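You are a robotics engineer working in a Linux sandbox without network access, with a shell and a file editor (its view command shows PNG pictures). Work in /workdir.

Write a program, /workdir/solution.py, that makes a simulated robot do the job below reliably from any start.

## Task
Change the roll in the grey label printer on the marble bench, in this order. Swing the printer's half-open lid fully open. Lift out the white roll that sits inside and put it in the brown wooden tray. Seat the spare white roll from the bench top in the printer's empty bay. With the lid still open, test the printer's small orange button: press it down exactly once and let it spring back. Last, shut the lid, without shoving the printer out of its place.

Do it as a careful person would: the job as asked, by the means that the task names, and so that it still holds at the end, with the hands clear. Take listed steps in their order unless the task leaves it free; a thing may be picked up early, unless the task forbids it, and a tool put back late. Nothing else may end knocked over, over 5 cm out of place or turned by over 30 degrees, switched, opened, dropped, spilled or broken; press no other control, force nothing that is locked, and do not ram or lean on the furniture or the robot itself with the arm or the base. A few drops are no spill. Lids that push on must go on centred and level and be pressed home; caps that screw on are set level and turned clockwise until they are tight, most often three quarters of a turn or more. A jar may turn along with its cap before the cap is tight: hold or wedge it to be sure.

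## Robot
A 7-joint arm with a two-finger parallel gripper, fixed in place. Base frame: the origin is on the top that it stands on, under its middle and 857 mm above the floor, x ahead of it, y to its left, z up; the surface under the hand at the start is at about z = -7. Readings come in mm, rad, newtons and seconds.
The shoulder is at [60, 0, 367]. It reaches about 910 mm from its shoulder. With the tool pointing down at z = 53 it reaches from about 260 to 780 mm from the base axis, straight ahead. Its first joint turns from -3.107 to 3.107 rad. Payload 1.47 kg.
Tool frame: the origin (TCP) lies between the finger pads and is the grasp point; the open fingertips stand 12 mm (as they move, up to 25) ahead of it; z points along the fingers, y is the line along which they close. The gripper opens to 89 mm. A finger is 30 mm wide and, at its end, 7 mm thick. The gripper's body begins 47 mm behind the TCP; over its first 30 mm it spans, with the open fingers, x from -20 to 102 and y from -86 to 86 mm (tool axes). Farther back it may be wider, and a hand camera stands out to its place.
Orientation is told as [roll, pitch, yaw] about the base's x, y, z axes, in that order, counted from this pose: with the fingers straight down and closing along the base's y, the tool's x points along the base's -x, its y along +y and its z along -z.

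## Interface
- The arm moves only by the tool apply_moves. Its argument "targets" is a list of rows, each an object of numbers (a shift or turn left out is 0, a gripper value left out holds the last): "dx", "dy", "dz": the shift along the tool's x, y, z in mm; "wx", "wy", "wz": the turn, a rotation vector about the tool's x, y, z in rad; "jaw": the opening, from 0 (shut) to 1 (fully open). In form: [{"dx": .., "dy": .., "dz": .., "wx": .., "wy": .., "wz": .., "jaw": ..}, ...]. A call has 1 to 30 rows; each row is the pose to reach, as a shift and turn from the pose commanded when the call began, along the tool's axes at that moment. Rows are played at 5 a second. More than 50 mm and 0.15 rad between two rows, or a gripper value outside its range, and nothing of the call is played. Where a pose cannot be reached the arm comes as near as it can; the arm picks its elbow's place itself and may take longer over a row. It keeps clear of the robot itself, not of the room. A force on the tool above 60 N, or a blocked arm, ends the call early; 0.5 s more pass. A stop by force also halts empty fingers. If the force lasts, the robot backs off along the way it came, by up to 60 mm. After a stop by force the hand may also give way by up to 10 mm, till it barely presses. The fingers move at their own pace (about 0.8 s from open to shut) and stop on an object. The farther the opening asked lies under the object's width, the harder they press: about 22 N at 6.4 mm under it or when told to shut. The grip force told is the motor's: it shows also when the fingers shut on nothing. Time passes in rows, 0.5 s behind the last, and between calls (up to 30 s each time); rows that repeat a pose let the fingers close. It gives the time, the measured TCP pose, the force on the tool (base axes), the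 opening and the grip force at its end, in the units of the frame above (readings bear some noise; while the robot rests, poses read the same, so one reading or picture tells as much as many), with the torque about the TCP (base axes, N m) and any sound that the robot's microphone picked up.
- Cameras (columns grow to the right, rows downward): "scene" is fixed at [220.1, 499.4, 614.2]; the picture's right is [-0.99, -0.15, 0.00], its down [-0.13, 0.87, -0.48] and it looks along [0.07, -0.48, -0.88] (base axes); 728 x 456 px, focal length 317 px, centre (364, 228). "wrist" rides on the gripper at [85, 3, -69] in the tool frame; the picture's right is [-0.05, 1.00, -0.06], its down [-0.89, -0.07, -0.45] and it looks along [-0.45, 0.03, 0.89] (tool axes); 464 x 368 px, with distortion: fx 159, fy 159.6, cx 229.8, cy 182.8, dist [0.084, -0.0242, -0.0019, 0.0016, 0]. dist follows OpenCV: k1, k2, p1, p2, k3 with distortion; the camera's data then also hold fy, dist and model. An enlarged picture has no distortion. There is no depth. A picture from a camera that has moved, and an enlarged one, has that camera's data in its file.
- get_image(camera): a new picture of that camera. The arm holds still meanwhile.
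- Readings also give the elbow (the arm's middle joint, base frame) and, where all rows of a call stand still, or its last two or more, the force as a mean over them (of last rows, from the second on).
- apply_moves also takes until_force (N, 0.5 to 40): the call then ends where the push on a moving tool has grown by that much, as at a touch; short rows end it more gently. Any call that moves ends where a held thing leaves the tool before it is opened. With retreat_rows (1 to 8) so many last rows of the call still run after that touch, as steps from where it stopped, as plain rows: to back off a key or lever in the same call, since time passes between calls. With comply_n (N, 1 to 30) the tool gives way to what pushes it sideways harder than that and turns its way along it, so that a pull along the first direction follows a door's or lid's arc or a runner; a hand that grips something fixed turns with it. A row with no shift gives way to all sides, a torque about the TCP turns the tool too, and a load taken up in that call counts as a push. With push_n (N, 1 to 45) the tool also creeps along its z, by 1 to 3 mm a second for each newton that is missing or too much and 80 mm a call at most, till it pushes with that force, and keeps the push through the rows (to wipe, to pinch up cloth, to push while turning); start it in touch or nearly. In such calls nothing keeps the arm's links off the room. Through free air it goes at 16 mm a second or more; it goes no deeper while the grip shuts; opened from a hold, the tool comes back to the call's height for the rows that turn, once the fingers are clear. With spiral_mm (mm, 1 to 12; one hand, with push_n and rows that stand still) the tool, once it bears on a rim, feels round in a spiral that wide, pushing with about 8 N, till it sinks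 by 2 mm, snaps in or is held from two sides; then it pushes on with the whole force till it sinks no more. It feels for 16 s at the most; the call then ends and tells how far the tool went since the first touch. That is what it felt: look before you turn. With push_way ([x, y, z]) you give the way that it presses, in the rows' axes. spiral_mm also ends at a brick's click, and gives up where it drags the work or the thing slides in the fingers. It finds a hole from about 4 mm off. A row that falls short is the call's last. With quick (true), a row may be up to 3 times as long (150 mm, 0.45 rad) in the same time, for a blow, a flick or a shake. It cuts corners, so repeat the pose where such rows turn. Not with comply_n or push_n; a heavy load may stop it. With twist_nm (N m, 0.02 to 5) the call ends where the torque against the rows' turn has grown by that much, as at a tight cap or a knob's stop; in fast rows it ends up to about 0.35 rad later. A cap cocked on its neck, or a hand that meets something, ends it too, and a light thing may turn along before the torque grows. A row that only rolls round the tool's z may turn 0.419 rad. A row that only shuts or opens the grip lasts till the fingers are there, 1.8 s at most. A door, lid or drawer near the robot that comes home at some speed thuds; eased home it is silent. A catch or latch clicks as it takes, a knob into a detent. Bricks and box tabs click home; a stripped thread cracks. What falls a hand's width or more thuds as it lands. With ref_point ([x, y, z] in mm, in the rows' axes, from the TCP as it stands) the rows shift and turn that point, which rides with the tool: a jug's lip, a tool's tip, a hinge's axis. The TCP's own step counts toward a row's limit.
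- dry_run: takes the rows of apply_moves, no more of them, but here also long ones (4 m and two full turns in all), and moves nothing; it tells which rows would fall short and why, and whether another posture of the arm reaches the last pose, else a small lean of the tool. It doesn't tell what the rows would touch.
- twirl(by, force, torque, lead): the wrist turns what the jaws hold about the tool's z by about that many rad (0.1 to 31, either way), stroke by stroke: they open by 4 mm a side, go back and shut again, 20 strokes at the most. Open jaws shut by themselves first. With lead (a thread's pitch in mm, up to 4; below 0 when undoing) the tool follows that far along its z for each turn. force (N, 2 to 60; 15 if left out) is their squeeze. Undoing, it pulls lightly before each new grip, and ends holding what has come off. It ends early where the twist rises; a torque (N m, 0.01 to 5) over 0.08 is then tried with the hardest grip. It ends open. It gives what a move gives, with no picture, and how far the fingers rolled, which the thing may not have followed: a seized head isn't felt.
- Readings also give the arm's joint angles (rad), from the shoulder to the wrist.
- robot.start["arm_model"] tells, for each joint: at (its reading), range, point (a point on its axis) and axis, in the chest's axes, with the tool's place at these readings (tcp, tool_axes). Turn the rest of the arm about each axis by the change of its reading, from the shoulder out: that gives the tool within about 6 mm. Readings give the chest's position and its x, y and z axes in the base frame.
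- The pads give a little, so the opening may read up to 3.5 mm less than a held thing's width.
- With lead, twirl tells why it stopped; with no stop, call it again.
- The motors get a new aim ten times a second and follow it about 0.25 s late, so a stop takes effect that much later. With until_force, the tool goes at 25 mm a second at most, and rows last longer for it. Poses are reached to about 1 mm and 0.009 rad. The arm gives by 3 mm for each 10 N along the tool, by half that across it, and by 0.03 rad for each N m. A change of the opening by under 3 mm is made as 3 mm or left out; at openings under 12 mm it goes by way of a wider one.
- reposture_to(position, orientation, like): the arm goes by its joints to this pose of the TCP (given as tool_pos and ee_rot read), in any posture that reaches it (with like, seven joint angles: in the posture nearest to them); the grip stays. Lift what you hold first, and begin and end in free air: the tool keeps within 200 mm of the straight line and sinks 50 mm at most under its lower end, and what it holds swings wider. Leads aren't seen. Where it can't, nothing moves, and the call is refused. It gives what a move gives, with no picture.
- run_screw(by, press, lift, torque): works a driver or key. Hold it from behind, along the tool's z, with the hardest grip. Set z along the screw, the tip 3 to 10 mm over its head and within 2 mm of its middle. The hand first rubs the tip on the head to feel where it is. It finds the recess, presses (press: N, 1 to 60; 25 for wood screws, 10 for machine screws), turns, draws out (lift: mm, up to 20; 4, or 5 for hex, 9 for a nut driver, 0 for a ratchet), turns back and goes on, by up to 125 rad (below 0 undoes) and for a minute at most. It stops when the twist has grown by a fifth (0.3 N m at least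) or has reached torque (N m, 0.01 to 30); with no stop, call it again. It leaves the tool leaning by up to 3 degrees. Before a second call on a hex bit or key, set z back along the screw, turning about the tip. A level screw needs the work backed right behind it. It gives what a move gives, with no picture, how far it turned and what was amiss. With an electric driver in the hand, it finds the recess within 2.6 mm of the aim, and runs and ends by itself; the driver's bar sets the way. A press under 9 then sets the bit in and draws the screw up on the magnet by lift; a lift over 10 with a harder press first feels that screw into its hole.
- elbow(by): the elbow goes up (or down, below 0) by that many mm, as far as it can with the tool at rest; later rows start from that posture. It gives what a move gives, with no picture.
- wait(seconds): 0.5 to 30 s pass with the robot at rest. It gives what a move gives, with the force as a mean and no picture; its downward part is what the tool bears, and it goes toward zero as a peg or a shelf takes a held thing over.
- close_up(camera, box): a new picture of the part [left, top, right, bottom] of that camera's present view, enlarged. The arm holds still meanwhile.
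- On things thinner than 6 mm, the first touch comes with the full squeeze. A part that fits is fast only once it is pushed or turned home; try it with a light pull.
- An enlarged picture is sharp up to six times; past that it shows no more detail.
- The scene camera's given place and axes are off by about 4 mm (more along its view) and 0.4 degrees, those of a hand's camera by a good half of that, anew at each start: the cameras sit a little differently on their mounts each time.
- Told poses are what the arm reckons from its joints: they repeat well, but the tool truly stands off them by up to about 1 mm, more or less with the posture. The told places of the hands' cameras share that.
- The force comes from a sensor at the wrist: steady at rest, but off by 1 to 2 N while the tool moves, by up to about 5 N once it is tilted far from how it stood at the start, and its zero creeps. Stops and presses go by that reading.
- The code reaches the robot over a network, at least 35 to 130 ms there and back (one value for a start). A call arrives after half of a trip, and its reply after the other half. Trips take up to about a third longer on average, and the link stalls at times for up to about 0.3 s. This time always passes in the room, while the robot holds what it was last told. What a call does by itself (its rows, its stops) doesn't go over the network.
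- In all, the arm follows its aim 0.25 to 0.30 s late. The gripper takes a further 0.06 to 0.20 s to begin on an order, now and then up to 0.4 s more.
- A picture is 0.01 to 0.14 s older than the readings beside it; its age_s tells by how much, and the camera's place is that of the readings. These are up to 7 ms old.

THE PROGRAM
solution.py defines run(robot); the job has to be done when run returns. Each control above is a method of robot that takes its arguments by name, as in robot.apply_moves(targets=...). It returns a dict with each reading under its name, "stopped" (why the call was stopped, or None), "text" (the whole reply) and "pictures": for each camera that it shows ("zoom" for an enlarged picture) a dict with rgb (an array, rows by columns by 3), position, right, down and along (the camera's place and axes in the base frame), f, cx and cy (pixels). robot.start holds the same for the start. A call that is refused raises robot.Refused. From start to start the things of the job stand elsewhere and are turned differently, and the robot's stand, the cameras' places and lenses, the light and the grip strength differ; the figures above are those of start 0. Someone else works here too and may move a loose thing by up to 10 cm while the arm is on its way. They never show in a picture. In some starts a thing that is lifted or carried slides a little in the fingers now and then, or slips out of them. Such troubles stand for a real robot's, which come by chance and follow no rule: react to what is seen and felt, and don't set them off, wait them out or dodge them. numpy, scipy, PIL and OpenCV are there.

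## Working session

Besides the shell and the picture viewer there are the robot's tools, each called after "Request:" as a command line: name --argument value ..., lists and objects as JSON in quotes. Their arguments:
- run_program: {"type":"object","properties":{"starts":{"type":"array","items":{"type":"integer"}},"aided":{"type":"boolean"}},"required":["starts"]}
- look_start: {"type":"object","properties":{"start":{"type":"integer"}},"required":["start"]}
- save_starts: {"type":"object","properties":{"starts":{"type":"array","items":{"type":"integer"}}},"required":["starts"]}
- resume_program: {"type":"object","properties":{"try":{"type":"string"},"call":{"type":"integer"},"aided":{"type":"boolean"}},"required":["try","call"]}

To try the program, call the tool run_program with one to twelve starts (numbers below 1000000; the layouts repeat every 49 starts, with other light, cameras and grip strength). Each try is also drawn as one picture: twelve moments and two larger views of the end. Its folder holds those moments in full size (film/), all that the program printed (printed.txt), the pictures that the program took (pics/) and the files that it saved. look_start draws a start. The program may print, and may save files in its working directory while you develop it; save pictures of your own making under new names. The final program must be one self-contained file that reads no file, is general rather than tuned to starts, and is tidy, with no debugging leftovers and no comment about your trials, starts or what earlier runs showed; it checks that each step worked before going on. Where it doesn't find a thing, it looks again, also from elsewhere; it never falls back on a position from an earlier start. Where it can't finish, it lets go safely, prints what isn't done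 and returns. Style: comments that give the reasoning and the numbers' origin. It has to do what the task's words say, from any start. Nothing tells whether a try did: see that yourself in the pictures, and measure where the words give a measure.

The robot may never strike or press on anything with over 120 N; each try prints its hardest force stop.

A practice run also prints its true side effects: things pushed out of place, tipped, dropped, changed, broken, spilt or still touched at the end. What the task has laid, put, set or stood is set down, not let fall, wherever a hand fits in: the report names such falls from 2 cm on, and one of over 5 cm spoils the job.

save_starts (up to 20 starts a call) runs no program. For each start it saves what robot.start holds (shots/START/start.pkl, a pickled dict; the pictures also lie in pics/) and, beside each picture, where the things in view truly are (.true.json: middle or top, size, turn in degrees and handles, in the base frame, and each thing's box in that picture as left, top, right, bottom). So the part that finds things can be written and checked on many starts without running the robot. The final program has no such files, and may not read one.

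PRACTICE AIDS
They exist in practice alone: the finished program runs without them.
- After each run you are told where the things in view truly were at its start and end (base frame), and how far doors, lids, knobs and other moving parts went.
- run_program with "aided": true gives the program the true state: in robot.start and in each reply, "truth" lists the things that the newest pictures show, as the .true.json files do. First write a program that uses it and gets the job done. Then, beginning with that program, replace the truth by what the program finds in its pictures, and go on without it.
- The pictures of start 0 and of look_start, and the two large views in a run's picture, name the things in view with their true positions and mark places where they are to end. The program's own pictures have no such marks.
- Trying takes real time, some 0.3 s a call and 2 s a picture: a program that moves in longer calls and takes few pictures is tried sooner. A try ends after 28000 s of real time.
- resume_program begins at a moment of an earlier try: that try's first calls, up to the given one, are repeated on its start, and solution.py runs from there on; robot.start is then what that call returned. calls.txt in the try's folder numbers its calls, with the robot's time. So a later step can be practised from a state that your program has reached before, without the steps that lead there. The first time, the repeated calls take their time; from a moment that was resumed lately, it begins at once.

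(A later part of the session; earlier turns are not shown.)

Request:
run_program --starts '[38,68,100,14,22,55,196,201,207,213,219,227]' --aided true

```text
start 38: the program ran to its end; ended at 237 s after 200 calls; force stops 0; side effects: none; picture: runs/044_start38/film.png
truly, at the start (base frame, mm): label printer lid middle [583.0, 187.0, 139.0], turned to 45.0 degrees (shut 0.0, open 105.0); label roll middle [567.0, 200.0, 43.0], turned -130.0 degrees; amenity tray top [473.0, 722.0, -2.0], turned 7.0 degrees; label roll middle [366.0, 180.0, 17.0], turned 22.0 degrees; print button middle [484.0, 223.0, 67.0], slid to -0.0 (shut 0.0, open 3.0); toothpaste tube middle [553.0, -17.0, 529.0], turned -149.0 degrees; toothpaste tube middle [512.0, -69.0, 529.0], turned -129.0 degrees; label printer middle [537.0, 226.0, 42.0], turned -130.0 degrees; mini lotion bottle middle [784.0, 264.0, 510.0], turned -154.0 degrees; mini lotion bottle middle [823.0, 306.0, 510.0], turned -129.0 degrees; label printer plug middle [764.0, 48.0, 162.0], turned -130.0 degrees; label printer cord middle [696.0, 115.0, 39.0]
truly, at the end (base frame, mm): label printer lid middle [567.0, 199.0, 101.0], turned to -0.0 degrees (shut 0.0, open 105.0); label roll middle [453.0, 690.0, 23.0], turned -47.0 degrees; amenity tray top [473.0, 722.0, -2.0], turned 7.0 degrees; print button middle [485.0, 223.0, 67.0], slid to -0.0 (shut 0.0, open 3.0); label printer middle [538.0, 225.0, 42.0], turned -131.0 degrees; label printer cord middle [696.0, 113.0, 39.0]; wrapped jasmine soap middle [202.0, 71.0, 2.0], turned -78.0 degrees; toothbrush charger middle [776.0, 280.0, 23.0], turned -130.0 degrees; label printer plug middle [764.0, 48.0, 162.0], turned -130.0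 degrees; spares drawer middle [247.0, 326.0, -187.0], slid to 0.0 (shut 0.0, open 336.0); mini shampoo bottle middle [335.0, -70.0, 30.0], turned -147.0 degrees; steriliser box start button middle [792.0, 468.0, 27.0], slid to -0.0 (shut 0.0, open 3.0); toothbrush charger plug middle [867.0, 170.0, 162.0], turned -130.0 degrees
truly, parts that move: label printer lid turns from 0 (shut) to 105 (open) degrees: 45 at the start, -0 to 105 on the way, -0 at the end; print button slides from 0 (shut) to 3 (open) mm: -0 at the start, -0 to 3 on the way, -0 at the end; spares drawer slides from 0 (shut) to 336 (open) mm: 0 at the start, 0 to 0 on the way, 0 at the end; steriliser box start button slides from 0 (shut) to 3 (open) mm: -0 at the start, -0 to -0 on the way, -0 at the end; battery drawer slides from 0 (shut) to 336 (open) mm: 0 at the start, 0 to 0 on the way, 0 at the end; battery charger contact cover turns from 0 (shut) to 105 (open) degrees: -0 at the start, -0 to -0 on the way, -0 at the end
The roll is changed, the button tested and the lid shut.

start 68: the program ran to its end; ended at 274 s after 237 calls; force stops 0; side effects: none; picture: runs/044_start68/film.png
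truly, at the start (base frame, mm): label printer lid middle [617.0, 144.0, 137.0], turned to 42.3 degrees (shut 0.0, open 105.0); label roll middle [604.0, 156.0, 43.0], turned -133.0 degrees; amenity tray top [487.0, 558.0, -2.0], turned -139.0 degrees; label roll middle [189.0, 205.0, 17.0], turned 150.0 degrees; print button middle [522.0, 183.0, 67.0], slid to -0.0 (shut 0.0, open 3.0); toothpaste tube middle [579.0, -60.0, 527.0], turned -152.0 degrees; mini lotion bottle middle [823.0, 210.0, 515.0], turned -157.0 degrees; toothpaste tube middle [627.0, -101.0, 527.0], turned -145.0 degrees; mini lotion bottle middle [864.0, 250.0, 515.0], turned -132.0 degrees; label printer middle [574.0, 183.0, 42.0], turned -133.0 degrees; mini lotion bottle middle [875.0, 160.0, 515.0], turned -136.0 degrees; mini lotion bottle middle [901.0, 295.0, 515.0], turned -119.0 degrees
truly, at the end (base frame, mm): label printer lid middle [603.0, 155.0, 100.0], turned to -0.0 degrees (shut 0.0, open 105.0); label roll middle [483.0, 555.0, 23.0], turned -97.0 degrees; print button middle [522.0, 182.0, 67.0], slid to -0.0 (shut 0.0, open 3.0); label printer middle [575.0, 182.0, 42.0], turned -133.0 degrees; amenity tray middle [487.0, 558.0, 5.0], turned -139.0 degrees; label printer cord middle [728.0, 64.0, 39.0]; toothbrush charger middle [816.0, 226.0, 23.0], turned -133.0 degrees; label printer plug middle [792.0, -5.0, 162.0], turned -133.0 degrees; spares drawer middle [290.0, 298.0, -187.0], slid to 0.0 (shut 0.0, open 336.0); wrapped jasmine soap middle [251.0, -37.0, 1.0], turned -119.0 degrees; mini shampoo bottle middle [338.0, -104.0, 35.0], turned 154.0 degrees; steriliser box start button middle [841.0, 413.0, 27.0], slid to -0.0 (shut 0.0, open 3.0); toothbrush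 charger plug middle [901.0, 112.0, 162.0], turned -133.0 degrees
truly, parts that move: label printer lid turns from 0 (shut) to 105 (open) degrees: 42.3 at the start, -0 to 105 on the way, -0 at the end; print button slides from 0 (shut) to 3 (open) mm: -0 at the start, -0 to 3 on the way, -0 at the end; spares drawer slides from 0 (shut) to 336 (open) mm: 0 at the start, 0 to 0 on the way, 0 at the end; steriliser box start button slides from 0 (shut) to 3 (open) mm: -0 at the start, -0 to -0 on the way, -0 at the end; steriliser box lid turns from 0 (shut) to 105 (open) degrees: -0 at the start, -0 to -0 on the way, -0 at the end; battery drawer slides from 0 (shut) to 336 (open) mm: 0 at the start, 0 to 0 on the way, 0 at the end
The roll is changed, the button tested and the lid shut.

start 100: the program ran to its end; ended at 279 s after 234 calls; force stops 0; side effects: none; picture: runs/044_start100/film.png
truly, at the start (base frame, mm): label printer lid middle [565.0, 68.0, 143.0], turned to 41.6 degrees (shut 0.0, open 105.0); label roll middle [553.0, 81.0, 50.0], turned -137.0 degrees; amenity tray top [461.0, 428.0, 5.0], turned -101.0 degrees; label roll middle [195.0, 260.0, 24.0], turned -11.0 degrees; toothpaste tube middle [413.0, -229.0, 539.0], turned -125.0 degrees; toothpaste tube middle [465.0, -179.0, 539.0], turned -136.0 degrees; toothpaste tube middle [456.0, -271.0, 539.0], turned -136.0 degrees; hand cream tube middle [404.0, -318.0, 539.0], turned -120.0 degrees; toothpaste tube middle [512.0, -133.0, 539.0], turned -156.0 degrees; toothpaste tube middle [503.0, -222.0, 539.0], turned -134.0 degrees; hand cream tube middle [260.0, -367.0, 539.0], turned -153.0 degrees; toothpaste tube middle [557.0, -177.0, 539.0], turned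 -149.0 degrees; hand cream tube middle [304.0, -413.0, 539.0], turned -124.0 degrees; sun cream tube middle [213.0, -415.0, 539.0], turned -138.0 degrees; sun cream tube middle [253.0, -457.0, 539.0], turned -153.0 degrees; sun cream tube middle [161.0, -462.0, 539.0], turned -123.0 degrees
truly, at the end (base frame, mm): label printer lid middle [555.0, 79.0, 107.0], turned to -0.0 degrees (shut 0.0, open 105.0); label roll middle [458.0, 429.0, 30.0], turned -107.0 degrees; print button middle [476.0, 110.0, 74.0], slid to -0.0 (shut 0.0, open 3.0); label printer middle [528.0, 107.0, 49.0], turned -136.0 degrees; amenity tray middle [461.0, 428.0, 11.0], turned -101.0 degrees; wrapped jasmine soap middle [215.0, 30.0, 7.0], turned -163.0 degrees; label printer cord middle [673.0, -19.0, 45.0]; mini shampoo bottle middle [310.0, -124.0, 40.0], turned -179.0 degrees; toothbrush charger middle [770.0, 135.0, 29.0], turned -137.0 degrees; label printer plug middle [729.0, -94.0, 169.0], turned -137.0 degrees; spares drawer middle [251.0, 245.0, -181.0], slid to 0.0 (shut 0.0, open 336.0); steriliser box start button middle [809.0, 320.0, 33.0], slid to -0.0 (shut 0.0, open 3.0); toothbrush charger plug middle [847.0, 15.0, 169.0], turned -137.0 degrees
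truly, parts that move: label printer lid turns from 0 (shut) to 105 (open) degrees: 41.6 at the start, -0 to 105 on the way, -0 at the end; print button slides from 0 (shut) to 3 (open) mm: -0 at the start, -0 to 3 on the way, -0 at the end; spares drawer slides from 0 (shut) to 336 (open) mm: 0 at the start, 0 to 0 on the way, 0 at the end; steriliser box start button slides from 0 (shut) to 3 (open) mm: -0 at the start, -0 to -0 on the way, -0 at the end; steriliser box lid turns from 0 (shut) to 105 (open) degrees: -0 at the start, -0 to -0 on the way, -0 at the end; battery drawer slides from 0 (shut) to 336 (open) mm: 0 at the start, 0 to 0 on the way, 0 at the end
seat_spare: the spare roll is not where it was
The roll is changed, the button tested and the lid shut.

start 14: the program ran to its end; ended at 224 s after 188 calls; force stops 0; side effects: none; picture: runs/044_start14/film.png
truly, at the start (base frame, mm): label printer lid middle [652.0, 47.0, 135.0], turned to 37.4 degrees (shut 0.0, open 105.0); label roll middle [643.0, 58.0, 44.0], turned -140.0 degrees; amenity tray top [637.0, 525.0, 0.0], turned 17.0 degrees; label roll middle [407.0, 333.0, 18.0], turned 16.0 degrees; toothpaste tube middle [592.0, -154.0, 534.0], turned -159.0 degrees; toothpaste tube middle [634.0, -200.0, 534.0], turned -152.0 degrees; mini shampoo bottle middle [394.0, -97.0, 37.0], turned 157.0 degrees
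truly, at the end (base frame, mm): 
truly, parts that move: label printer lid turns from 0 (shut) to 105 (open) degrees: 37.4 at the start, 36.2 to 105 on the way, 36.2 at the end; print button slides from 0 (shut) to 3 (open) mm: -0 at the start, -0 to -0 on the way, -0 at the end; steriliser box start button slides from 0 (shut) to 3 (open) mm: -0 at the start, -0 to -0 on the way, -0 at the end; battery drawer slides from 0 (shut) to 336 (open) mm: 0 at the start, 0 to 0 on the way, 0 at the end; spares drawer slides from 0 (shut) to 336 (open) mm: 0 at the start, 0 to 0 on the way, 0 at the end
The roll is changed, the button tested and the lid shut.

start 22: the program ran to its end; ended at 240 s after 202 calls; force stops 0; side effects: none; picture: runs/044_start22/film.png
truly, at the start (base frame, mm): label printer lid middle [609.0, 104.0, 134.0], turned to 38.4 degrees (shut 0.0, open 105.0); label roll middle [598.0, 115.0, 43.0], turned -133.0 degrees; amenity tray top [456.0, 426.0, -2.0], turned 118.0 degrees; label roll middle [362.0, 55.0, 17.0], turned 66.0 degrees; label printer bay top [598.0, 115.0, 18.0], turned -133.0 degrees; print button middle [516.0, 142.0, 67.0], slid to -0.0 (shut 0.0, open 3.0); toothpaste tube middle [526.0, -151.0, 528.0], turned -132.0 degrees; toothpaste tube middle [570.0, -102.0, 528.0], turned -153.0 degrees; hand cream tube middle [427.0, -252.0, 528.0], turned -137.0 degrees; toothpaste tube middle [567.0, -191.0, 528.0], turned -131.0 degrees; toothpaste tube middle [618.0, -143.0, 528.0], turned -145.0 degrees; hand cream tube middle [426.0, -343.0, 528.0], turned -148.0 degrees; hand cream tube middle [333.0, -351.0, 528.0], turned -149.0 degrees; hand cream tube middle [380.0, -394.0, 528.0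], turned -120.0 degrees; sun cream tube middle [289.0, -402.0, 528.0], turned -134.0 degrees; sun cream tube middle [332.0, -442.0, 528.0], turned -150.0 degrees
truly, at the end (base frame, mm): label printer lid middle [599.0, 114.0, 100.0], turned to -0.0 degrees (shut 0.0, open 105.0); label roll middle [453.0, 430.0, 23.0], turned -106.0 degrees; print button middle [518.0, 140.0, 67.0], slid to -0.0 (shut 0.0, open 3.0); label printer middle [571.0, 140.0, 42.0], turned -133.0 degrees; amenity tray middle [456.0, 426.0, 5.0], turned 118.0 degrees; mini shampoo bottle middle [354.0, -69.0, 35.0], turned -157.0 degrees; label printer cord middle [723.0, 22.0, 38.0]; toothbrush charger middle [810.0, 182.0, 22.0], turned -133.0 degrees; label printer plug middle [784.0, -49.0, 162.0], turned -133.0 degrees; wrapped jasmine soap middle [246.0, -75.0, 1.0], turned -67.0 degrees; steriliser box start button middle [838.0, 369.0, 26.0], slid to -0.0 (shut 0.0, open 3.0); toothbrush charger plug middle [895.0, 67.0, 162.0], turned -133.0 degrees
truly, parts that move: label printer lid turns from 0 (shut) to 105 (open) degrees: 38.4 at the start, -0 to 105 on the way, -0 at the end; print button slides from 0 (shut) to 3 (open) mm: -0 at the start, -0 to 3 on the way, -0 at the end; steriliser box start button slides from 0 (shut) to 3 (open) mm: -0 at the start, -0 to -0 on the way, -0 at the end; battery charger contact cover turns from 0 (shut) to 105 (open) degrees: -0 at the start, -0 to -0 on the way, -0 at the end; battery tester test button slides from 0 (shut) to 3 (open) mm: -0 at the start, -0 to -0 on the way, -0 at the end
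The roll is changed, the button tested and the lid shut.

start 55: the program ran to its end; ended at 245 s after 202 calls; force stops 0; side effects: none; picture: runs/044_start55/film.png
truly, at the start (base frame, mm): label printer lid middle [627.0, 128.0, 144.0], turned to 52.7 degrees (shut 0.0, open 105.0); label roll middle [607.0, 145.0, 44.0], turned -131.0 degrees; amenity tray top [476.0, 549.0, 0.0], turned 163.0 degrees; label roll middle [252.0, 108.0, 18.0], turned 29.0 degrees; hand cream tube middle [454.0, -228.0, 528.0], turned -134.0 degrees; toothpaste tube middle [501.0, -178.0, 528.0], turned -118.0 degrees; hand cream tube middle [456.0, -320.0, 528.0], turned -145.0 degrees; hand cream tube middle [502.0, -268.0, 528.0], turned -113.0 degrees; sun cream tube middle [323.0, -386.0, 528.0], turned -132.0 degrees; toothpaste tube middle [548.0, -123.0, 528.0], turned -130.0 degrees; hand cream tube middle [413.0, -373.0, 528.0], turned -118.0 degrees; toothpaste tube middle [549.0, -215.0, 528.0], turned -130.0 degrees; sun cream tube middle [277.0, -437.0, 528.0], turned -117.0 degrees; toothpaste tube middle [590.0, -162.0, 528.0], turned -128.0 degrees; toothpaste tube middle [590.0, -72.0, 528.0], turned -150.0 degrees; sun cream tube middle [322.0, -478.0, 528.0], turned -119.0 degrees
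truly, at the end (base frame, mm): label printer lid middle [607.0, 146.0, 101.0], turned to -0.0 degrees (shut 0.0, open 105.0); label roll middle [475.0, 550.0, 25.0], turned -97.0 degrees; print button middle [525.0, 169.0, 68.0], slid to -0.0 (shut 0.0, open 3.0); label printer middle [578.0, 171.0, 43.0], turned -131.0 degrees; wrapped jasmine soap middle [315.0, -5.0, 2.0], turned 11.0 degrees; amenity tray middle [476.0, 549.0, 7.0], turned 163.0 degrees; label printer cord middle [735.0, 59.0, 40.0]; toothbrush charger middle [816.0, 222.0, 24.0], turned -131.0 degrees; mini shampoo bottle middle [373.0, -98.0, 33.0], turned -108.0 degrees; label printer plug middle [801.0, -9.0, 163.0], turned -131.0 degrees; spares drawer middle [288.0, 275.0, -186.0], slid to 0.0 (shut 0.0, open 336.0); steriliser box start button middle [835.0, 411.0, 27.0], slid to -0.0 (shut 0.0, open 3.0); toothbrush charger plug middle [906.0, 112.0, 163.0], turned -131.0 degrees
truly, parts that move: label printer lid turns from 0 (shut) to 105 (open) degrees: 52.7 at the start, -0 to 105 on the way, -0 at the end; print button slides from 0 (shut) to 3 (open) mm: -0 at the start, -0 to 3 on the way, -0 at the end; spares drawer slides from 0 (shut) to 336 (open) mm: 0 at the start, 0 to 0 on the way, 0 at the end; steriliser box start button slides from 0 (shut) to 3 (open) mm: -0 at the start, -0 to -0 on the way, -0 at the end; steriliser box lid turns from 0 (shut) to 105 (open) degrees: -0 at the start, -0 to -0 on the way, -0 at the end; battery drawer slides from 0 (shut) to 336 (open) mm: 0 at the start, 0 to 0 on the way, 0 at the end; battery charger contact cover turns from 0 (shut) to 105 (open) degrees: -0 at the start, -0 to -0 on the way, -0 at the end; travel drawer slides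 from 0 (shut) to 336 (open) mm: 0 at the start, 0 to 0 on the way, 0 at the end
The roll is changed, the button tested and the lid shut.

start 196: the program ran to its end; ended at 237 s after 198 calls; force stops 0; side effects: none; picture: runs/044_start196/film.png
truly, at the start (base frame, mm): label printer lid middle [628.0, 25.0, 142.0], turned to 47.3 degrees (shut 0.0, open 105.0); label roll middle [614.0, 42.0, 44.0], turned -141.0 degrees; amenity tray top [493.0, 483.0, -1.0], turned -152.0 degrees; label roll middle [619.0, 280.0, 18.0], turned 30.0 degrees; print button middle [536.0, 79.0, 68.0], slid to -0.0 (shut 0.0, open 3.0)
truly, at the end (base frame, mm): label printer lid middle [615.0, 43.0, 102.0], turned to -0.0 degrees (shut 0.0, open 105.0); label roll middle [491.0, 483.0, 24.0], turned -95.0 degrees; amenity tray top [493.0, 483.0, -1.0], turned -152.0 degrees; print button middle [538.0, 79.0, 68.0], slid to -0.0 (shut 0.0, open 3.0); label printer middle [591.0, 73.0, 43.0], turned -141.0 degrees; wrapped jasmine soap middle [333.0, -49.0, 2.0], turned -136.0 degrees; label printer cord middle [726.0, -65.0, 40.0]; amenity tray middle [493.0, 483.0, 5.0], turned -152.0 degrees; toothbrush charger middle [833.0, 82.0, 24.0], turned -141.0 degrees; label printer plug middle [779.0, -143.0, 163.0], turned -141.0 degrees; mini shampoo bottle middle [302.0, -158.0, 36.0], turned 169.0 degrees; spares drawer middle [322.0, 224.0, -186.0], slid to 0.0 (shut 0.0, open 336.0); steriliser box start button middle [884.0, 265.0, 28.0], slid to -0.0 (shut 0.0, open 3.0); toothbrush middle [840.0, 395.0, 1.0], turned -142.0 degrees; toothbrush charger plug middle [903.0, -42.0, 163.0], turned -141.0 degrees
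truly, parts that move: label printer lid turns from 0 (shut) to 105 (open) degrees: 47.3 at the start, -0 to 105 on the way, -0 at the end; print button slides from 0 (shut) to 3 (open) mm: -0 at the start, -0 to 3 on the way, -0 at the end; spares drawer slides from 0 (shut) to 336 (open) mm: 0 at the start, 0 to 0 on the way, 0 at the end; steriliser box start button slides from 0 (shut) to 3 (open) mm: -0 at the start, -0 to -0 on the way, -0 at the end; steriliser box lid turns from 0 (shut) to 105 (open) degrees: -0 at the start, -0 to -0 on the way, -0 at the end; battery drawer slides from 0 (shut) to 336 (open) mm: 0 at the start, 0 to 0 on the way, 0 at the end
The roll is changed, the button tested and the lid shut.

start 201: the program ran to its end; ended at 239 s after 202 calls; force stops 0; side effects: none; picture: runs/044_start201/film.png
truly, at the start (base frame, mm): label printer lid middle [616.0, 99.0, 143.0], turned to 49.1 degrees (shut 0.0, open 105.0); label roll middle [600.0, 116.0, 45.0], turned -137.0 degrees; amenity tray top [371.0, 465.0, -1.0], turned -154.0 degrees; label roll middle [327.0, 56.0, 19.0], turned 132.0 degrees; print button middle [520.0, 149.0, 69.0], slid to -0.0 (shut 0.0, open 3.0)
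truly, at the end (base frame, mm): label printer lid middle [602.0, 116.0, 102.0], turned to -0.0 degrees (shut 0.0, open 105.0); label roll middle [371.0, 466.0, 24.0], turned -94.0 degrees; print button middle [523.0, 148.0, 69.0], slid to -0.0 (shut 0.0, open 3.0); label printer middle [575.0, 144.0, 44.0], turned -137.0 degrees; amenity tray middle [371.0, 465.0, 5.0], turned -154.0 degrees; mini shampoo bottle middle [362.0, -43.0, 38.0], turned 152.0 degrees; label printer cord middle [719.0, 16.0, 40.0]; wrapped jasmine soap middle [235.0, 31.0, 3.0], turned -63.0 degrees; toothbrush charger middle [816.0, 172.0, 24.0], turned -137.0 degrees; label printer plug middle [778.0, -57.0, 164.0], turned -137.0 degrees; spares drawer middle [296.0, 278.0, -186.0], slid to 0.0 (shut 0.0, open 336.0); steriliser box start button middle [854.0, 358.0, 28.0], slid to -0.0 (shut 0.0, open 3.0)
truly, parts that move: label printer lid turns from 0 (shut) to 105 (open) degrees: 49.1 at the start, -0 to 105 on the way, -0 at the end; print button slides from 0 (shut) to 3 (open) mm: -0 at the start, -0 to 3 on the way, -0 at the end; spares drawer slides from 0 (shut) to 336 (open) mm: 0 at the start, 0 to 0 on the way, 0 at the end; steriliser box start button slides from 0 (shut) to 3 (open) mm: -0 at the start, -0 to -0 on the way, -0 at the end; steriliser box lid turns from 0 (shut) to 105 (open) degrees: -0 at the start, -0 to -0 on the way, -0 at the end; battery drawer slides from 0 (shut) to 336 (open) mm: 0 at the start, 0 to 0 on the way, 0 at the end; battery charger contact cover turns from 0 (shut) to 105 (open) degrees: -0 at the start, -0 to -0 on the way, -0 at the end
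The roll is changed, the button tested and the lid shut.

start 207: the program ran to its end; ended at 266 s after 212 calls; force stops 0; side effects: none; picture: runs/044_start207/film.png
truly, at the start (base frame, mm): label printer lid middle [593.0, 82.0, 134.0], turned to 38.2 degrees (shut 0.0, open 105.0); label roll middle [583.0, 93.0, 43.0], turned -136.0 degrees; amenity tray top [487.0, 456.0, -2.0], turned 149.0 degrees; label roll middle [278.0, 406.0, 17.0], turned -131.0 degrees; print button middle [503.0, 124.0, 67.0], slid to -0.0 (shut 0.0, open 3.0); toothpaste tube middle [498.0, -169.0, 526.0], turned -135.0 degrees; toothpaste tube middle [447.0, -219.0, 526.0], turned -124.0 degrees; hand cream tube middle [395.0, -264.0, 526.0], turned -140.0 degrees; toothpaste tube middle [490.0, -260.0, 526.0], turned -135.0 degrees; hand cream tube middle [439.0, -308.0, 526.0], turned -119.0 degrees; mini lotion bottle middle [805.0, 133.0, 515.0], turned -160.0 degrees; label printer middle [555.0, 122.0, 42.0], turned -136.0 degrees; mini shampoo bottle middle [331.0, -91.0, 35.0], turned -137.0 degrees; hand cream tube middle [388.0, -356.0, 526.0], turned -151.0 degrees; mini lotion bottle middle [854.0, 80.0, 515.0], turned -139.0 degrees
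truly, at the end (base frame, mm): label printer lid middle [587.0, 93.0, 100.0], turned to -0.0 degrees (shut 0.0, open 105.0); label roll middle [485.0, 458.0, 23.0], turned -103.0 degrees; print button middle [508.0, 123.0, 67.0], slid to -0.0 (shut 0.0, open 3.0); label printer middle [560.0, 121.0, 42.0], turned -136.0 degrees; amenity tray middle [487.0, 456.0, 4.0], turned 149.0 degrees; wrapped jasmine soap middle [249.0, 18.0, 0.0], turned -77.0 degrees; label printer cord middle [705.0, -5.0, 38.0]; mini shampoo bottle middle [331.0, -91.0, 35.0], turned -137.0 degrees; toothbrush charger middle [799.0, 149.0, 22.0], turned -136.0 degrees; label printer plug middle [761.0, -80.0, 162.0], turned -136.0 degrees; spares drawer middle [278.0, 253.0, -188.0], slid to 0.0 (shut 0.0, open 336.0); steriliser box start button middle [836.0, 335.0, 26.0], slid to -0.0 (shut 0.0, open 3.0); toothbrush charger plug middle [877.0, 30.0, 162.0], turned -136.0 degrees
truly, parts that move: label printer lid turns from 0 (shut) to 105 (open) degrees: 38.2 at the start, -0 to 105 on the way, -0 at the end; print button slides from 0 (shut) to 3 (open) mm: -0 at the start, -0 to 3 on the way, -0 at the end; spares drawer slides from 0 (shut) to 336 (open) mm: 0 at the start, 0 to 0 on the way, 0 at the end; steriliser box start button slides from 0 (shut) to 3 (open) mm: -0 at the start, -0 to -0 on the way, -0 at the end; steriliser box lid turns from 0 (shut) to 105 (open) degrees: -0 at the start, -0 to -0 on the way, -0 at the end; battery drawer slides from 0 (shut) to 336 (open) mm: 0 at the start, 0 to 0 on the way, 0 at the end
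The roll is changed, the button tested and the lid shut.

start 213: the program ran to its end; ended at 308 s after 283 calls; force stops 0; side effects: none; picture: runs/044_start213/film.png
truly, at the start (base frame, mm): label printer lid middle [648.0, 122.0, 141.0], turned to 51.3 degrees (shut 0.0, open 105.0); label roll middle [629.0, 139.0, 42.0], turned -131.0 degrees; amenity tray top [587.0, 577.0, -3.0], turned 52.0 degrees; label roll middle [333.0, 339.0, 16.0], turned 56.0 degrees; print button middle [546.0, 163.0, 66.0], slid to -0.0 (shut 0.0, open 3.0)
truly, at the end (base frame, mm): label printer lid middle [631.0, 140.0, 99.0], turned to -0.0 degrees (shut 0.0, open 105.0); label roll middle [586.0, 575.0, 22.0], turned -76.0 degrees; amenity tray top [587.0, 577.0, -3.0], turned 52.0 degrees; print button middle [549.0, 162.0, 66.0], slid to -0.0 (shut 0.0, open 3.0); label printer middle [601.0, 165.0, 41.0], turned -130.0 degrees; wrapped jasmine soap middle [354.0, 7.0, 0.0], turned 69.0 degrees; label printer cord middle [758.0, 52.0, 37.0]; toothbrush charger middle [838.0, 215.0, 21.0], turned -131.0 degrees; amenity tray middle [587.0, 577.0, 3.0], turned 52.0 degrees; label printer plug middle [822.0, -17.0, 161.0], turned -131.0 degrees; spares drawer middle [310.0, 271.0, -188.0], slid to 0.0 (shut 0.0, open 336.0); mini shampoo bottle middle [377.0, -138.0, 33.0], turned 162.0 degrees; steriliser box start button middle [858.0, 403.0, 25.0], slid to -0.0 (shut 0.0, open 3.0); toothbrush charger plug middle [927.0, 104.0, 161.0], turned -131.0 degrees
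truly, parts that move: label printer lid turns from 0 (shut) to 105 (open) degrees: 51.3 at the start, -0 to 105 on the way, -0 at the end; print button slides from 0 (shut) to 3 (open) mm: -0 at the start, -0 to 3 on the way, -0 at the end; spares drawer slides from 0 (shut) to 336 (open) mm: 0 at the start, 0 to 0 on the way, 0 at the end; steriliser box start button slides from 0 (shut) to 3 (open) mm: -0 at the start, -0 to -0 on the way, -0 at the end; steriliser box lid turns from 0 (shut) to 105 (open) degrees: -0 at the start, -0 to -0 on the way, -0 at the end; battery drawer slides from 0 (shut) to 336 (open) mm: 0 at the start, 0 to 0 on the way, 0 at the end
remove_roll: stopped in row 6: the held thing left the tool; the commanded pose is now the measured one
remove_roll: the old roll is not the way up that it seemed
The roll is changed, the button tested and the lid shut.

start 219: the program ran to its end; ended at 239 s after 196 calls; force stops 0; side effects: none; picture: runs/044_start219/film.png
truly, at the start (base frame, mm): label printer lid middle [607.0, 128.0, 141.0], turned to 49.3 degrees (shut 0.0, open 105.0); label roll middle [589.0, 143.0, 42.0], turned -131.0 degrees; amenity tray top [543.0, 609.0, -2.0], turned -102.0 degrees; label roll middle [331.0, 517.0, 16.0], turned -179.0 degrees
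truly, at the end (base frame, mm): label printer lid middle [589.0, 143.0, 99.0], turned to -0.0 degrees (shut 0.0, open 105.0); label roll middle [542.0, 607.0, 23.0], turned -65.0 degrees; print button middle [507.0, 166.0, 66.0], slid to -0.0 (shut 0.0, open 3.0); label printer middle [560.0, 168.0, 41.0], turned -131.0 degrees; wrapped jasmine soap middle [274.0, 48.0, 0.0], turned -74.0 degrees; label printer cord middle [716.0, 55.0, 38.0]; toothbrush charger middle [799.0, 218.0, 22.0], turned -131.0 degrees; mini shampoo bottle middle [319.0, -91.0, 33.0], turned -143.0 degrees; label printer plug middle [781.0, -13.0, 161.0], turned -131.0 degrees; spares drawer middle [271.0, 277.0, -188.0], slid to 0.0 (shut 0.0, open 336.0); amenity tray middle [543.0, 609.0, 4.0], turned -102.0 degrees; steriliser box start button middle [820.0, 407.0, 26.0], slid to -0.0 (shut 0.0, open 3.0); toothbrush charger plug middle [887.0, 107.0, 161.0], turned -131.0 degrees
truly, parts that move: label printer lid turns from 0 (shut) to 105 (open) degrees: 49.3 at the start, -0 to 105 on the way, -0 at the end; print button slides from 0 (shut) to 3 (open) mm: -0 at the start, -0 to 3 on the way, -0 at the end; spares drawer slides from 0 (shut) to 336 (open) mm: 0 at the start, 0 to 0 on the way, 0 at the end; steriliser box start button slides from 0 (shut) to 3 (open) mm: -0 at the start, -0 to -0 on the way, -0 at the end; steriliser box lid turns from 0 (shut) to 105 (open) degrees: -0 at the start, -0 to -0 on the way, -0 at the end; battery drawer slides from 0 (shut) to 336 (open) mm: 0 at the start, 0 to 0 on the way, 0 at the end
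The roll is changed, the button tested and the lid shut.

start 227: the program ran to its end; ended at 229 s after 193 calls; force stops 0; side effects: none; picture: runs/044_start227/film.png
truly, at the start (base frame, mm): label printer lid middle [655.0, 27.0, 137.0], turned to 39.7 degrees (shut 0.0, open 105.0); label roll middle [645.0, 39.0, 45.0], turned -140.0 degrees; amenity tray top [431.0, 383.0, 0.0], turned -108.0 degrees; label roll middle [397.0, 33.0, 19.0], turned 94.0 degrees; print button middle [567.0, 76.0, 69.0], slid to -0.0 (shut 0.0, open 3.0); amenity tray middle [431.0, 383.0, 6.0], turned -108.0 degrees
truly, at the end (base frame, mm): label printer lid middle [646.0, 40.0, 102.0], turned to -0.0 degrees (shut 0.0, open 105.0); label roll middle [430.0, 385.0, 25.0], turned -104.0 degrees; print button middle [569.0, 75.0, 69.0], slid to -0.0 (shut 0.0, open 3.0); label printer middle [621.0, 69.0, 44.0], turned -140.0 degrees; amenity tray middle [431.0, 383.0, 6.0], turned -108.0 degrees; label printer cord middle [758.0, -67.0, 40.0]; toothbrush charger middle [863.0, 82.0, 24.0], turned -140.0 degrees; wrapped jasmine soap middle [280.0, -86.0, 2.0], turned -114.0 degrees; label printer plug middle [812.0, -145.0, 164.0], turned -140.0 degrees; spares drawer middle [351.0, 219.0, -185.0], slid to 0.0 (shut 0.0, open 336.0); mini shampoo bottle middle [332.0, -181.0, 37.0], turned -174.0 degrees; steriliser box start button middle [912.0, 265.0, 28.0], slid to -0.0 (shut 0.0, open 3.0); toothbrush charger plug middle [934.0, -42.0, 164.0], turned -140.0 degrees
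truly, parts that move: label printer lid turns from 0 (shut) to 105 (open) degrees: 39.7 at the start, 0 to 104.6 on the way, -0 at the end; print button slides from 0 (shut) to 3 (open) mm: -0 at the start, -0 to 3 on the way, -0 at the end; spares drawer slides from 0 (shut) to 336 (open) mm: 0 at the start, 0 to 0 on the way, 0 at the end; steriliser box start button slides from 0 (shut) to 3 (open) mm: -0 at the start, -0 to -0 on the way, -0 at the end; steriliser box lid turns from 0 (shut) to 105 (open) degrees: -0 at the start, -0 to -0 on the way, -0 at the end
The roll is changed, the button tested and the lid shut.
```

```bash
cd /workdir; ls runs/044_start14 runs/044_start14/film; cut -c1-200 runs/044_start14/log.txt; cat runs/044_start14/printed.txt; tail -5 runs/044_start14/calls.txt | cut -c1-200
```

```text
runs/044_start14:
calls.txt
film
film.png
log.txt
meta.jsonl
pics
printed.txt
solution.py

runs/044_start14/film:
00_0s.png
01_17s.png
02_33s.png
03_52s.png
04_68s.png
05_84s.png
06_96s.png
07_110s.png
08_131s.png
09_164s.png
10_196s.png
11_224s.png
  0.0    tr roll [643.  58.  44.] 0; tray [637. 525.   0.] 0; roll [407. 333.  18.] 0; gap 88.8
  0.0    pr [ 0.   0.   0.   0.  37.4] gap 88.8 [0. 0. 0.]
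  5.0 find printer scene [668.8  27.5  -6.3   0.7   0.6] m 0.89 err [ 0.1 16.1  0.7  0.9 -0.4 37.4] 10s
 12.0    posture [ 1.4 -0.8 -0.9  2.  -0.6  1.6 -2.5] [ 1.2  0.4 -0.5  2.2 -0.9  0.9  2.3]
 15.9 find printer wrist [679.1  15.2  -5.2   0.7   0.6] m 0.95 err  3s
 15.9 STEP open_lid [-3.7  2.7  4.1]
 22.5    feel False [-0.6 -0.5  0. ] [ 0.1  1.3 -2. ] None
 26.6    pr [ 0.1 -1.4  0.   0.8 71. ] gap 30.0 [1.5 0.3 0.6]
 33.4    feel False [0.  0.5 0.7] [ 0.2  1.  -1.4] 71.0
 37.7    pr [  0.1  -1.4   0.    0.8 105. ] gap 30.0 [0.1 1.1 3.6]
 45.4 find printer wrist [680.7  14.   -6.8   0.7   1.8] m 0.91 err  3s
 45.4 STEP remove_roll 
 48.7 find roll scene [397.  340.4  18.3] m 0.91 err  3s
 52.2 find tray scene [622.1 534.3  -6.8   0.3 133.4  84.3] m 0.76 err  4s
 56.1 find roll scene None m 0.16 err  2s
 57.3 find roll wrist [644.8  56.4  43.5] m 0.94 err  2s
 63.3 find roll wrist [644.3  56.4  43.7] m 0.97 err  2s
 66.5    feel False [-0.3 -0.4 -0.3] [ 0.1  0.5 -0.7] None
 76.4    tr held [-16.   1.  30.] 0; gap 60.1
 78.1    over [array([617.5, 534. ,  57. ,   3.5,  33. ])] [ 0.8  1.1  0.   1.1 -0.7  0.6  1.3]
 80.6 find tray wrist [637.5 525.8  -6.8   0.3 131.2  82.1] m 0.74 err [array([0.5, 0.8])] 3s
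 84.2    feel True [ 0.2  0.3 11. ] [0.1 0.5 0.8] 105.0
 85.5    tr roll [636. 526.  25.] 0; gap 78.0
 89.3 find roll wrist [637.  525.5  25.6] m 0.99 err [ 1.  -0.5  0.6] 2s
 89.3 STEP seat_spare 
 95.8 find roll scene [397.1 340.3  18.2] m 0.91 err  3s
102.1    over [array([392.6, 341.5,  50.9, -14.7,  33. ]), array([392.6, 341.5,  50.9, -14.7,  33. ])] [ 1.1  0.4 -0.2  2.3 -1.2  0.5  2.3]
103.2 find roll wrist [407.3 333.3  18.3] m 0.77 err  2s
106.4    feel False [-0.2 -0.2 -0.4] [0.2 0.4 0.3] None
110.1    tr held [-14.   0.  30.] 0; gap 59.6
115.5 find printer wrist [680.6  14.2  -6.4   0.7   1.8] m 0.89 err  4s
122.7    feel True [0.7 0.4 9.7] [0.4 0.2 0.1] None
127.3 find roll wrist [644.7  57.4  43.7] m 0.97 err  2s
127.3 STEP press_button 
133.2 find printer wrist [680.6  14.1  -6.6   0.7   1.8] m 0.91 err  3s
143.5    feel False [-0.1 -0.2  0.2] [0.1 0.3 0.7] None
145.1    >> ['heard: click']
145.1    pinch 29.3 [0.3 0.2 0.9] []
157.4 find printer wrist [681.1  13.6  -6.5   0.7   1.8] m 0.91 err  3s
159.1 find button wrist [680.5  14.   -6.4   0.7   5.3] m 0.99 err  2s
159.1 STEP shut_lid 
162.0 find printer wrist [680.7  14.   -6.9   0.7   1.8] m 0.90 err  3s
169.5    feel False [-0.8  0.3  0.7] [ 0.4  0.4 -0.6] 105.0
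173.8    pr [ 0.1 -1.4  0.   0.8 71.3] gap 30.0 [ 0.5 -0.2  0.9]
180.5    feel False [ 0.   0.3 -0.1] [ 0.6  0.6 -0.5] 71.3
192.2 find printer wrist [680.4  14.1  -6.2   0.7   0.6] m 0.84 err  3s
194.2    pr [ 0.1 -1.4  0.   0.  36.2] gap 0.0 [ 0.4  0.5 -0.1]
199.9    feel False [-0.1  0.1 -0.5] [0.3 0.5 0. ] None
201.8    nudge [0.3 0.6 0.4]  None []
203.8    nudge [-0.   0.3  0.6]  None []
205.8    nudge [-1.4 -0.1  3.7]  None []
207.7    nudge [-2.7 -0.3  6.5]  None []
209.6    nudge [-4.3 -0.6 10. ]  None []
211.5    nudge [-6.2 -0.9 14.2]  None []
213.4    nudge [-7.1 -0.2 16.4]  None []
215.3    nudge [-8.9 -0.5 20.4]  None []
216.1    >> ['heard: click']
217.2    nudge [-7.8  0.4 19.1]  None []
219.1    nudge [-9.4 -0.  22. ]  None []
223.7 find printer wrist [681.4  13.8  -6.6   0.7   0. ] m 0.93 err  3s
The roll is changed, the button tested and the lid shut.
184 221.8 s apply_moves
185 222.6 s apply_moves
186 223.7 s wait
187 223.7 s get_image
188 224.2 s close_up
```

View /workdir/runs/044_start14/film.png

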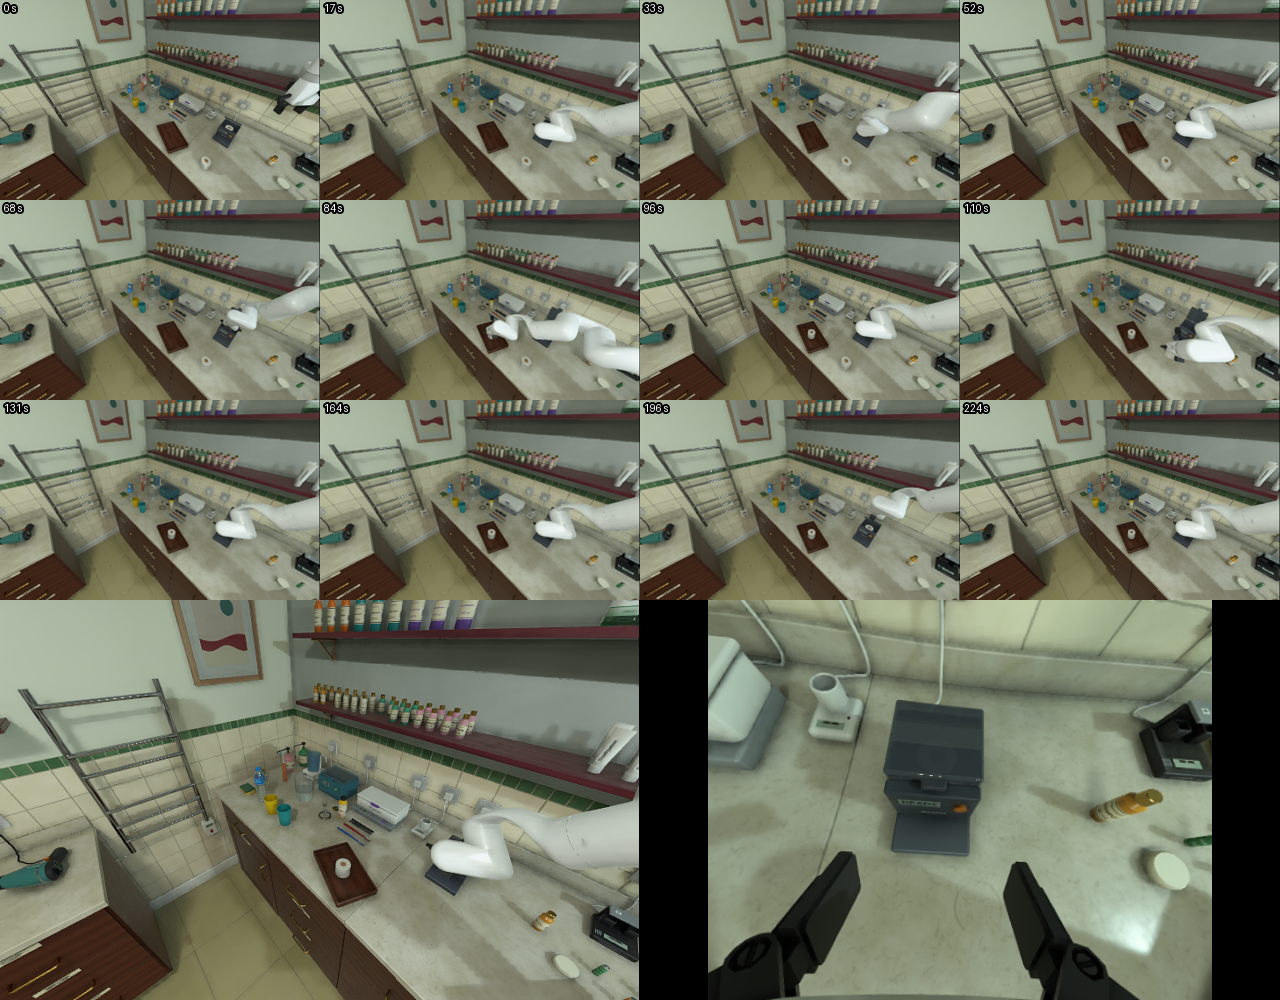

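```bash
cd /workdir; ls runs/044_start14/pics | tail -4; f=$(ls runs/044_start14/pics/*.png | tail -1); cp $f pics/end14.png; cut -c1-190 runs/044_start213/log.txt | sed -n '/STEP remove_roll/,/STEP seat_spare/p'
```

```text
215_wrist.json
215_wrist.png
216_zoom.json
216_zoom.png
 48.4 STEP remove_roll 
 53.0 find roll scene [333.7 340.9  15.8] m 0.95 err [ 0.7  1.9 -0.2] 4s
 57.8 find tray scene [582.  580.2  -9.7   0.9 123.5  83.4] m 0.96 err [array([-5. ,  3.2])] 4s
 61.6 find roll scene None m 0.17 err  2s
 63.8 find roll wrist [629.5 138.9  41.8] m 0.80 err [-0.5  0.9 -0.2] 2s
 70.5 find roll wrist [630.1 138.2  41.4] m 0.90 err [ 0.1  0.2 -0.6] 2s
 73.5    feel False [ 0.4 -0.2 -0. ] [ 0.2  0.1 -0.3] 105.0
 75.1    tr held [-14.  -0.  29.] 0; gap 59.9
 76.8    tr held [-16.   0.  32.] 0; gap 59.9
 81.8    >> ['heard: thud', 'stopped in row 6: the held thing left the tool; the commanded pose is now the measured one']
 81.8    tr roll [543. 340.  16.] 0; gap 0.0
 81.8 TROUBLE stopped in row 6: the held thing left the tool; the commanded pose is now the measured one [149.6 305.5 190.8] [ 1.1  0.6 -0.3  1.9 -1.   0.5  1.8]
 88.8 find printer wrist [672.7 102.3 -10.1   0.9   1.8] m 0.86 err [  0.7  -0.4  -1.1  -0.   -1.1 105. ] 3s
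 88.8 STEP remove_roll 
 93.7 find tray scene [582.2 580.2 -10.1   0.9 123.5  83.5] m 0.96 err [array([-4.8,  3.2])] 4s
 97.4 find roll scene None m 0.14 err  2s
 99.5 find roll wrist None m 0.01 err  2s
102.0 find lyingroll wrist [548.5 351.9  18.    1.1] m 0.53 err [ 5.5 11.9  2. ] 2s
108.6    over [array([ 548.5,  351.9,   30. , -114.6,    0. ]), array([ 548.5,  351.9,   30. , -114.6,    0. ])] [ 0.8  0.8 -0.2  1.6  0.2  0.7  2.5]
110.9 find roll wrist [542.4 340.7  15.2] m 0.80 err [-0.6  0.7 -0.8] 2s
110.9 TROUBLE the old roll is not the way up that it seemed [109.5 256.9  84.6] [ 0.8  0.8 -0.2  1.6  0.2  0.7  2.5]
119.1 find printer wrist [672.8 102.3  -9.8   0.9   1.8] m 0.85 err [  0.8  -0.4  -0.8   0.   -0.9 105. ] 3s
119.1 STEP remove_roll 
123.9 find tray scene [582.1 580.2  -9.8   0.9 123.5  83.4] m 0.96 err [array([-4.9,  3.2])] 4s
127.8 find roll scene [542.8 343.6  15.5] m 0.92 err [-0.2  3.6 -0.5] 2s
133.0    over [array([538.6, 345.5,  48.2, -24.6,  33. ]), array([538.6, 345.5,  48.2, -24.6,  33. ])] [ 1.   0.7 -0.3  1.9 -0.8  0.5  1.9]
135.3 find roll wrist [543.2 340.2  15.9] m 0.87 err [ 0.2  0.2 -0.1] 2s
138.2    feel False [ 0.2 -0.5  0.1] [ 0.2  0.  -0.3] 105.0
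140.0    tr held [-14.   0.  29.] 0; gap 59.9
149.2    over [array([578., 578.,  54.,  28.,  33.])] [ 0.8  1.1  0.1  1.2 -0.7  0.4  0.9]
151.5 find tray wrist [586.1 575.7  -9.8   0.9 123.6  80.7] m 0.72 err [array([-0.9, -1.3])] 3s
154.8    feel True [0.2 0.4 9.9] [0.3 0.  0.1] 105.0
156.0    tr roll [586. 575.  22.] 0; gap 78.1
159.7 find roll wrist [586.4 575.9  22.5] m 0.96 err [0.4 0.9 0.5] 2s
159.7 STEP seat_spare 
```

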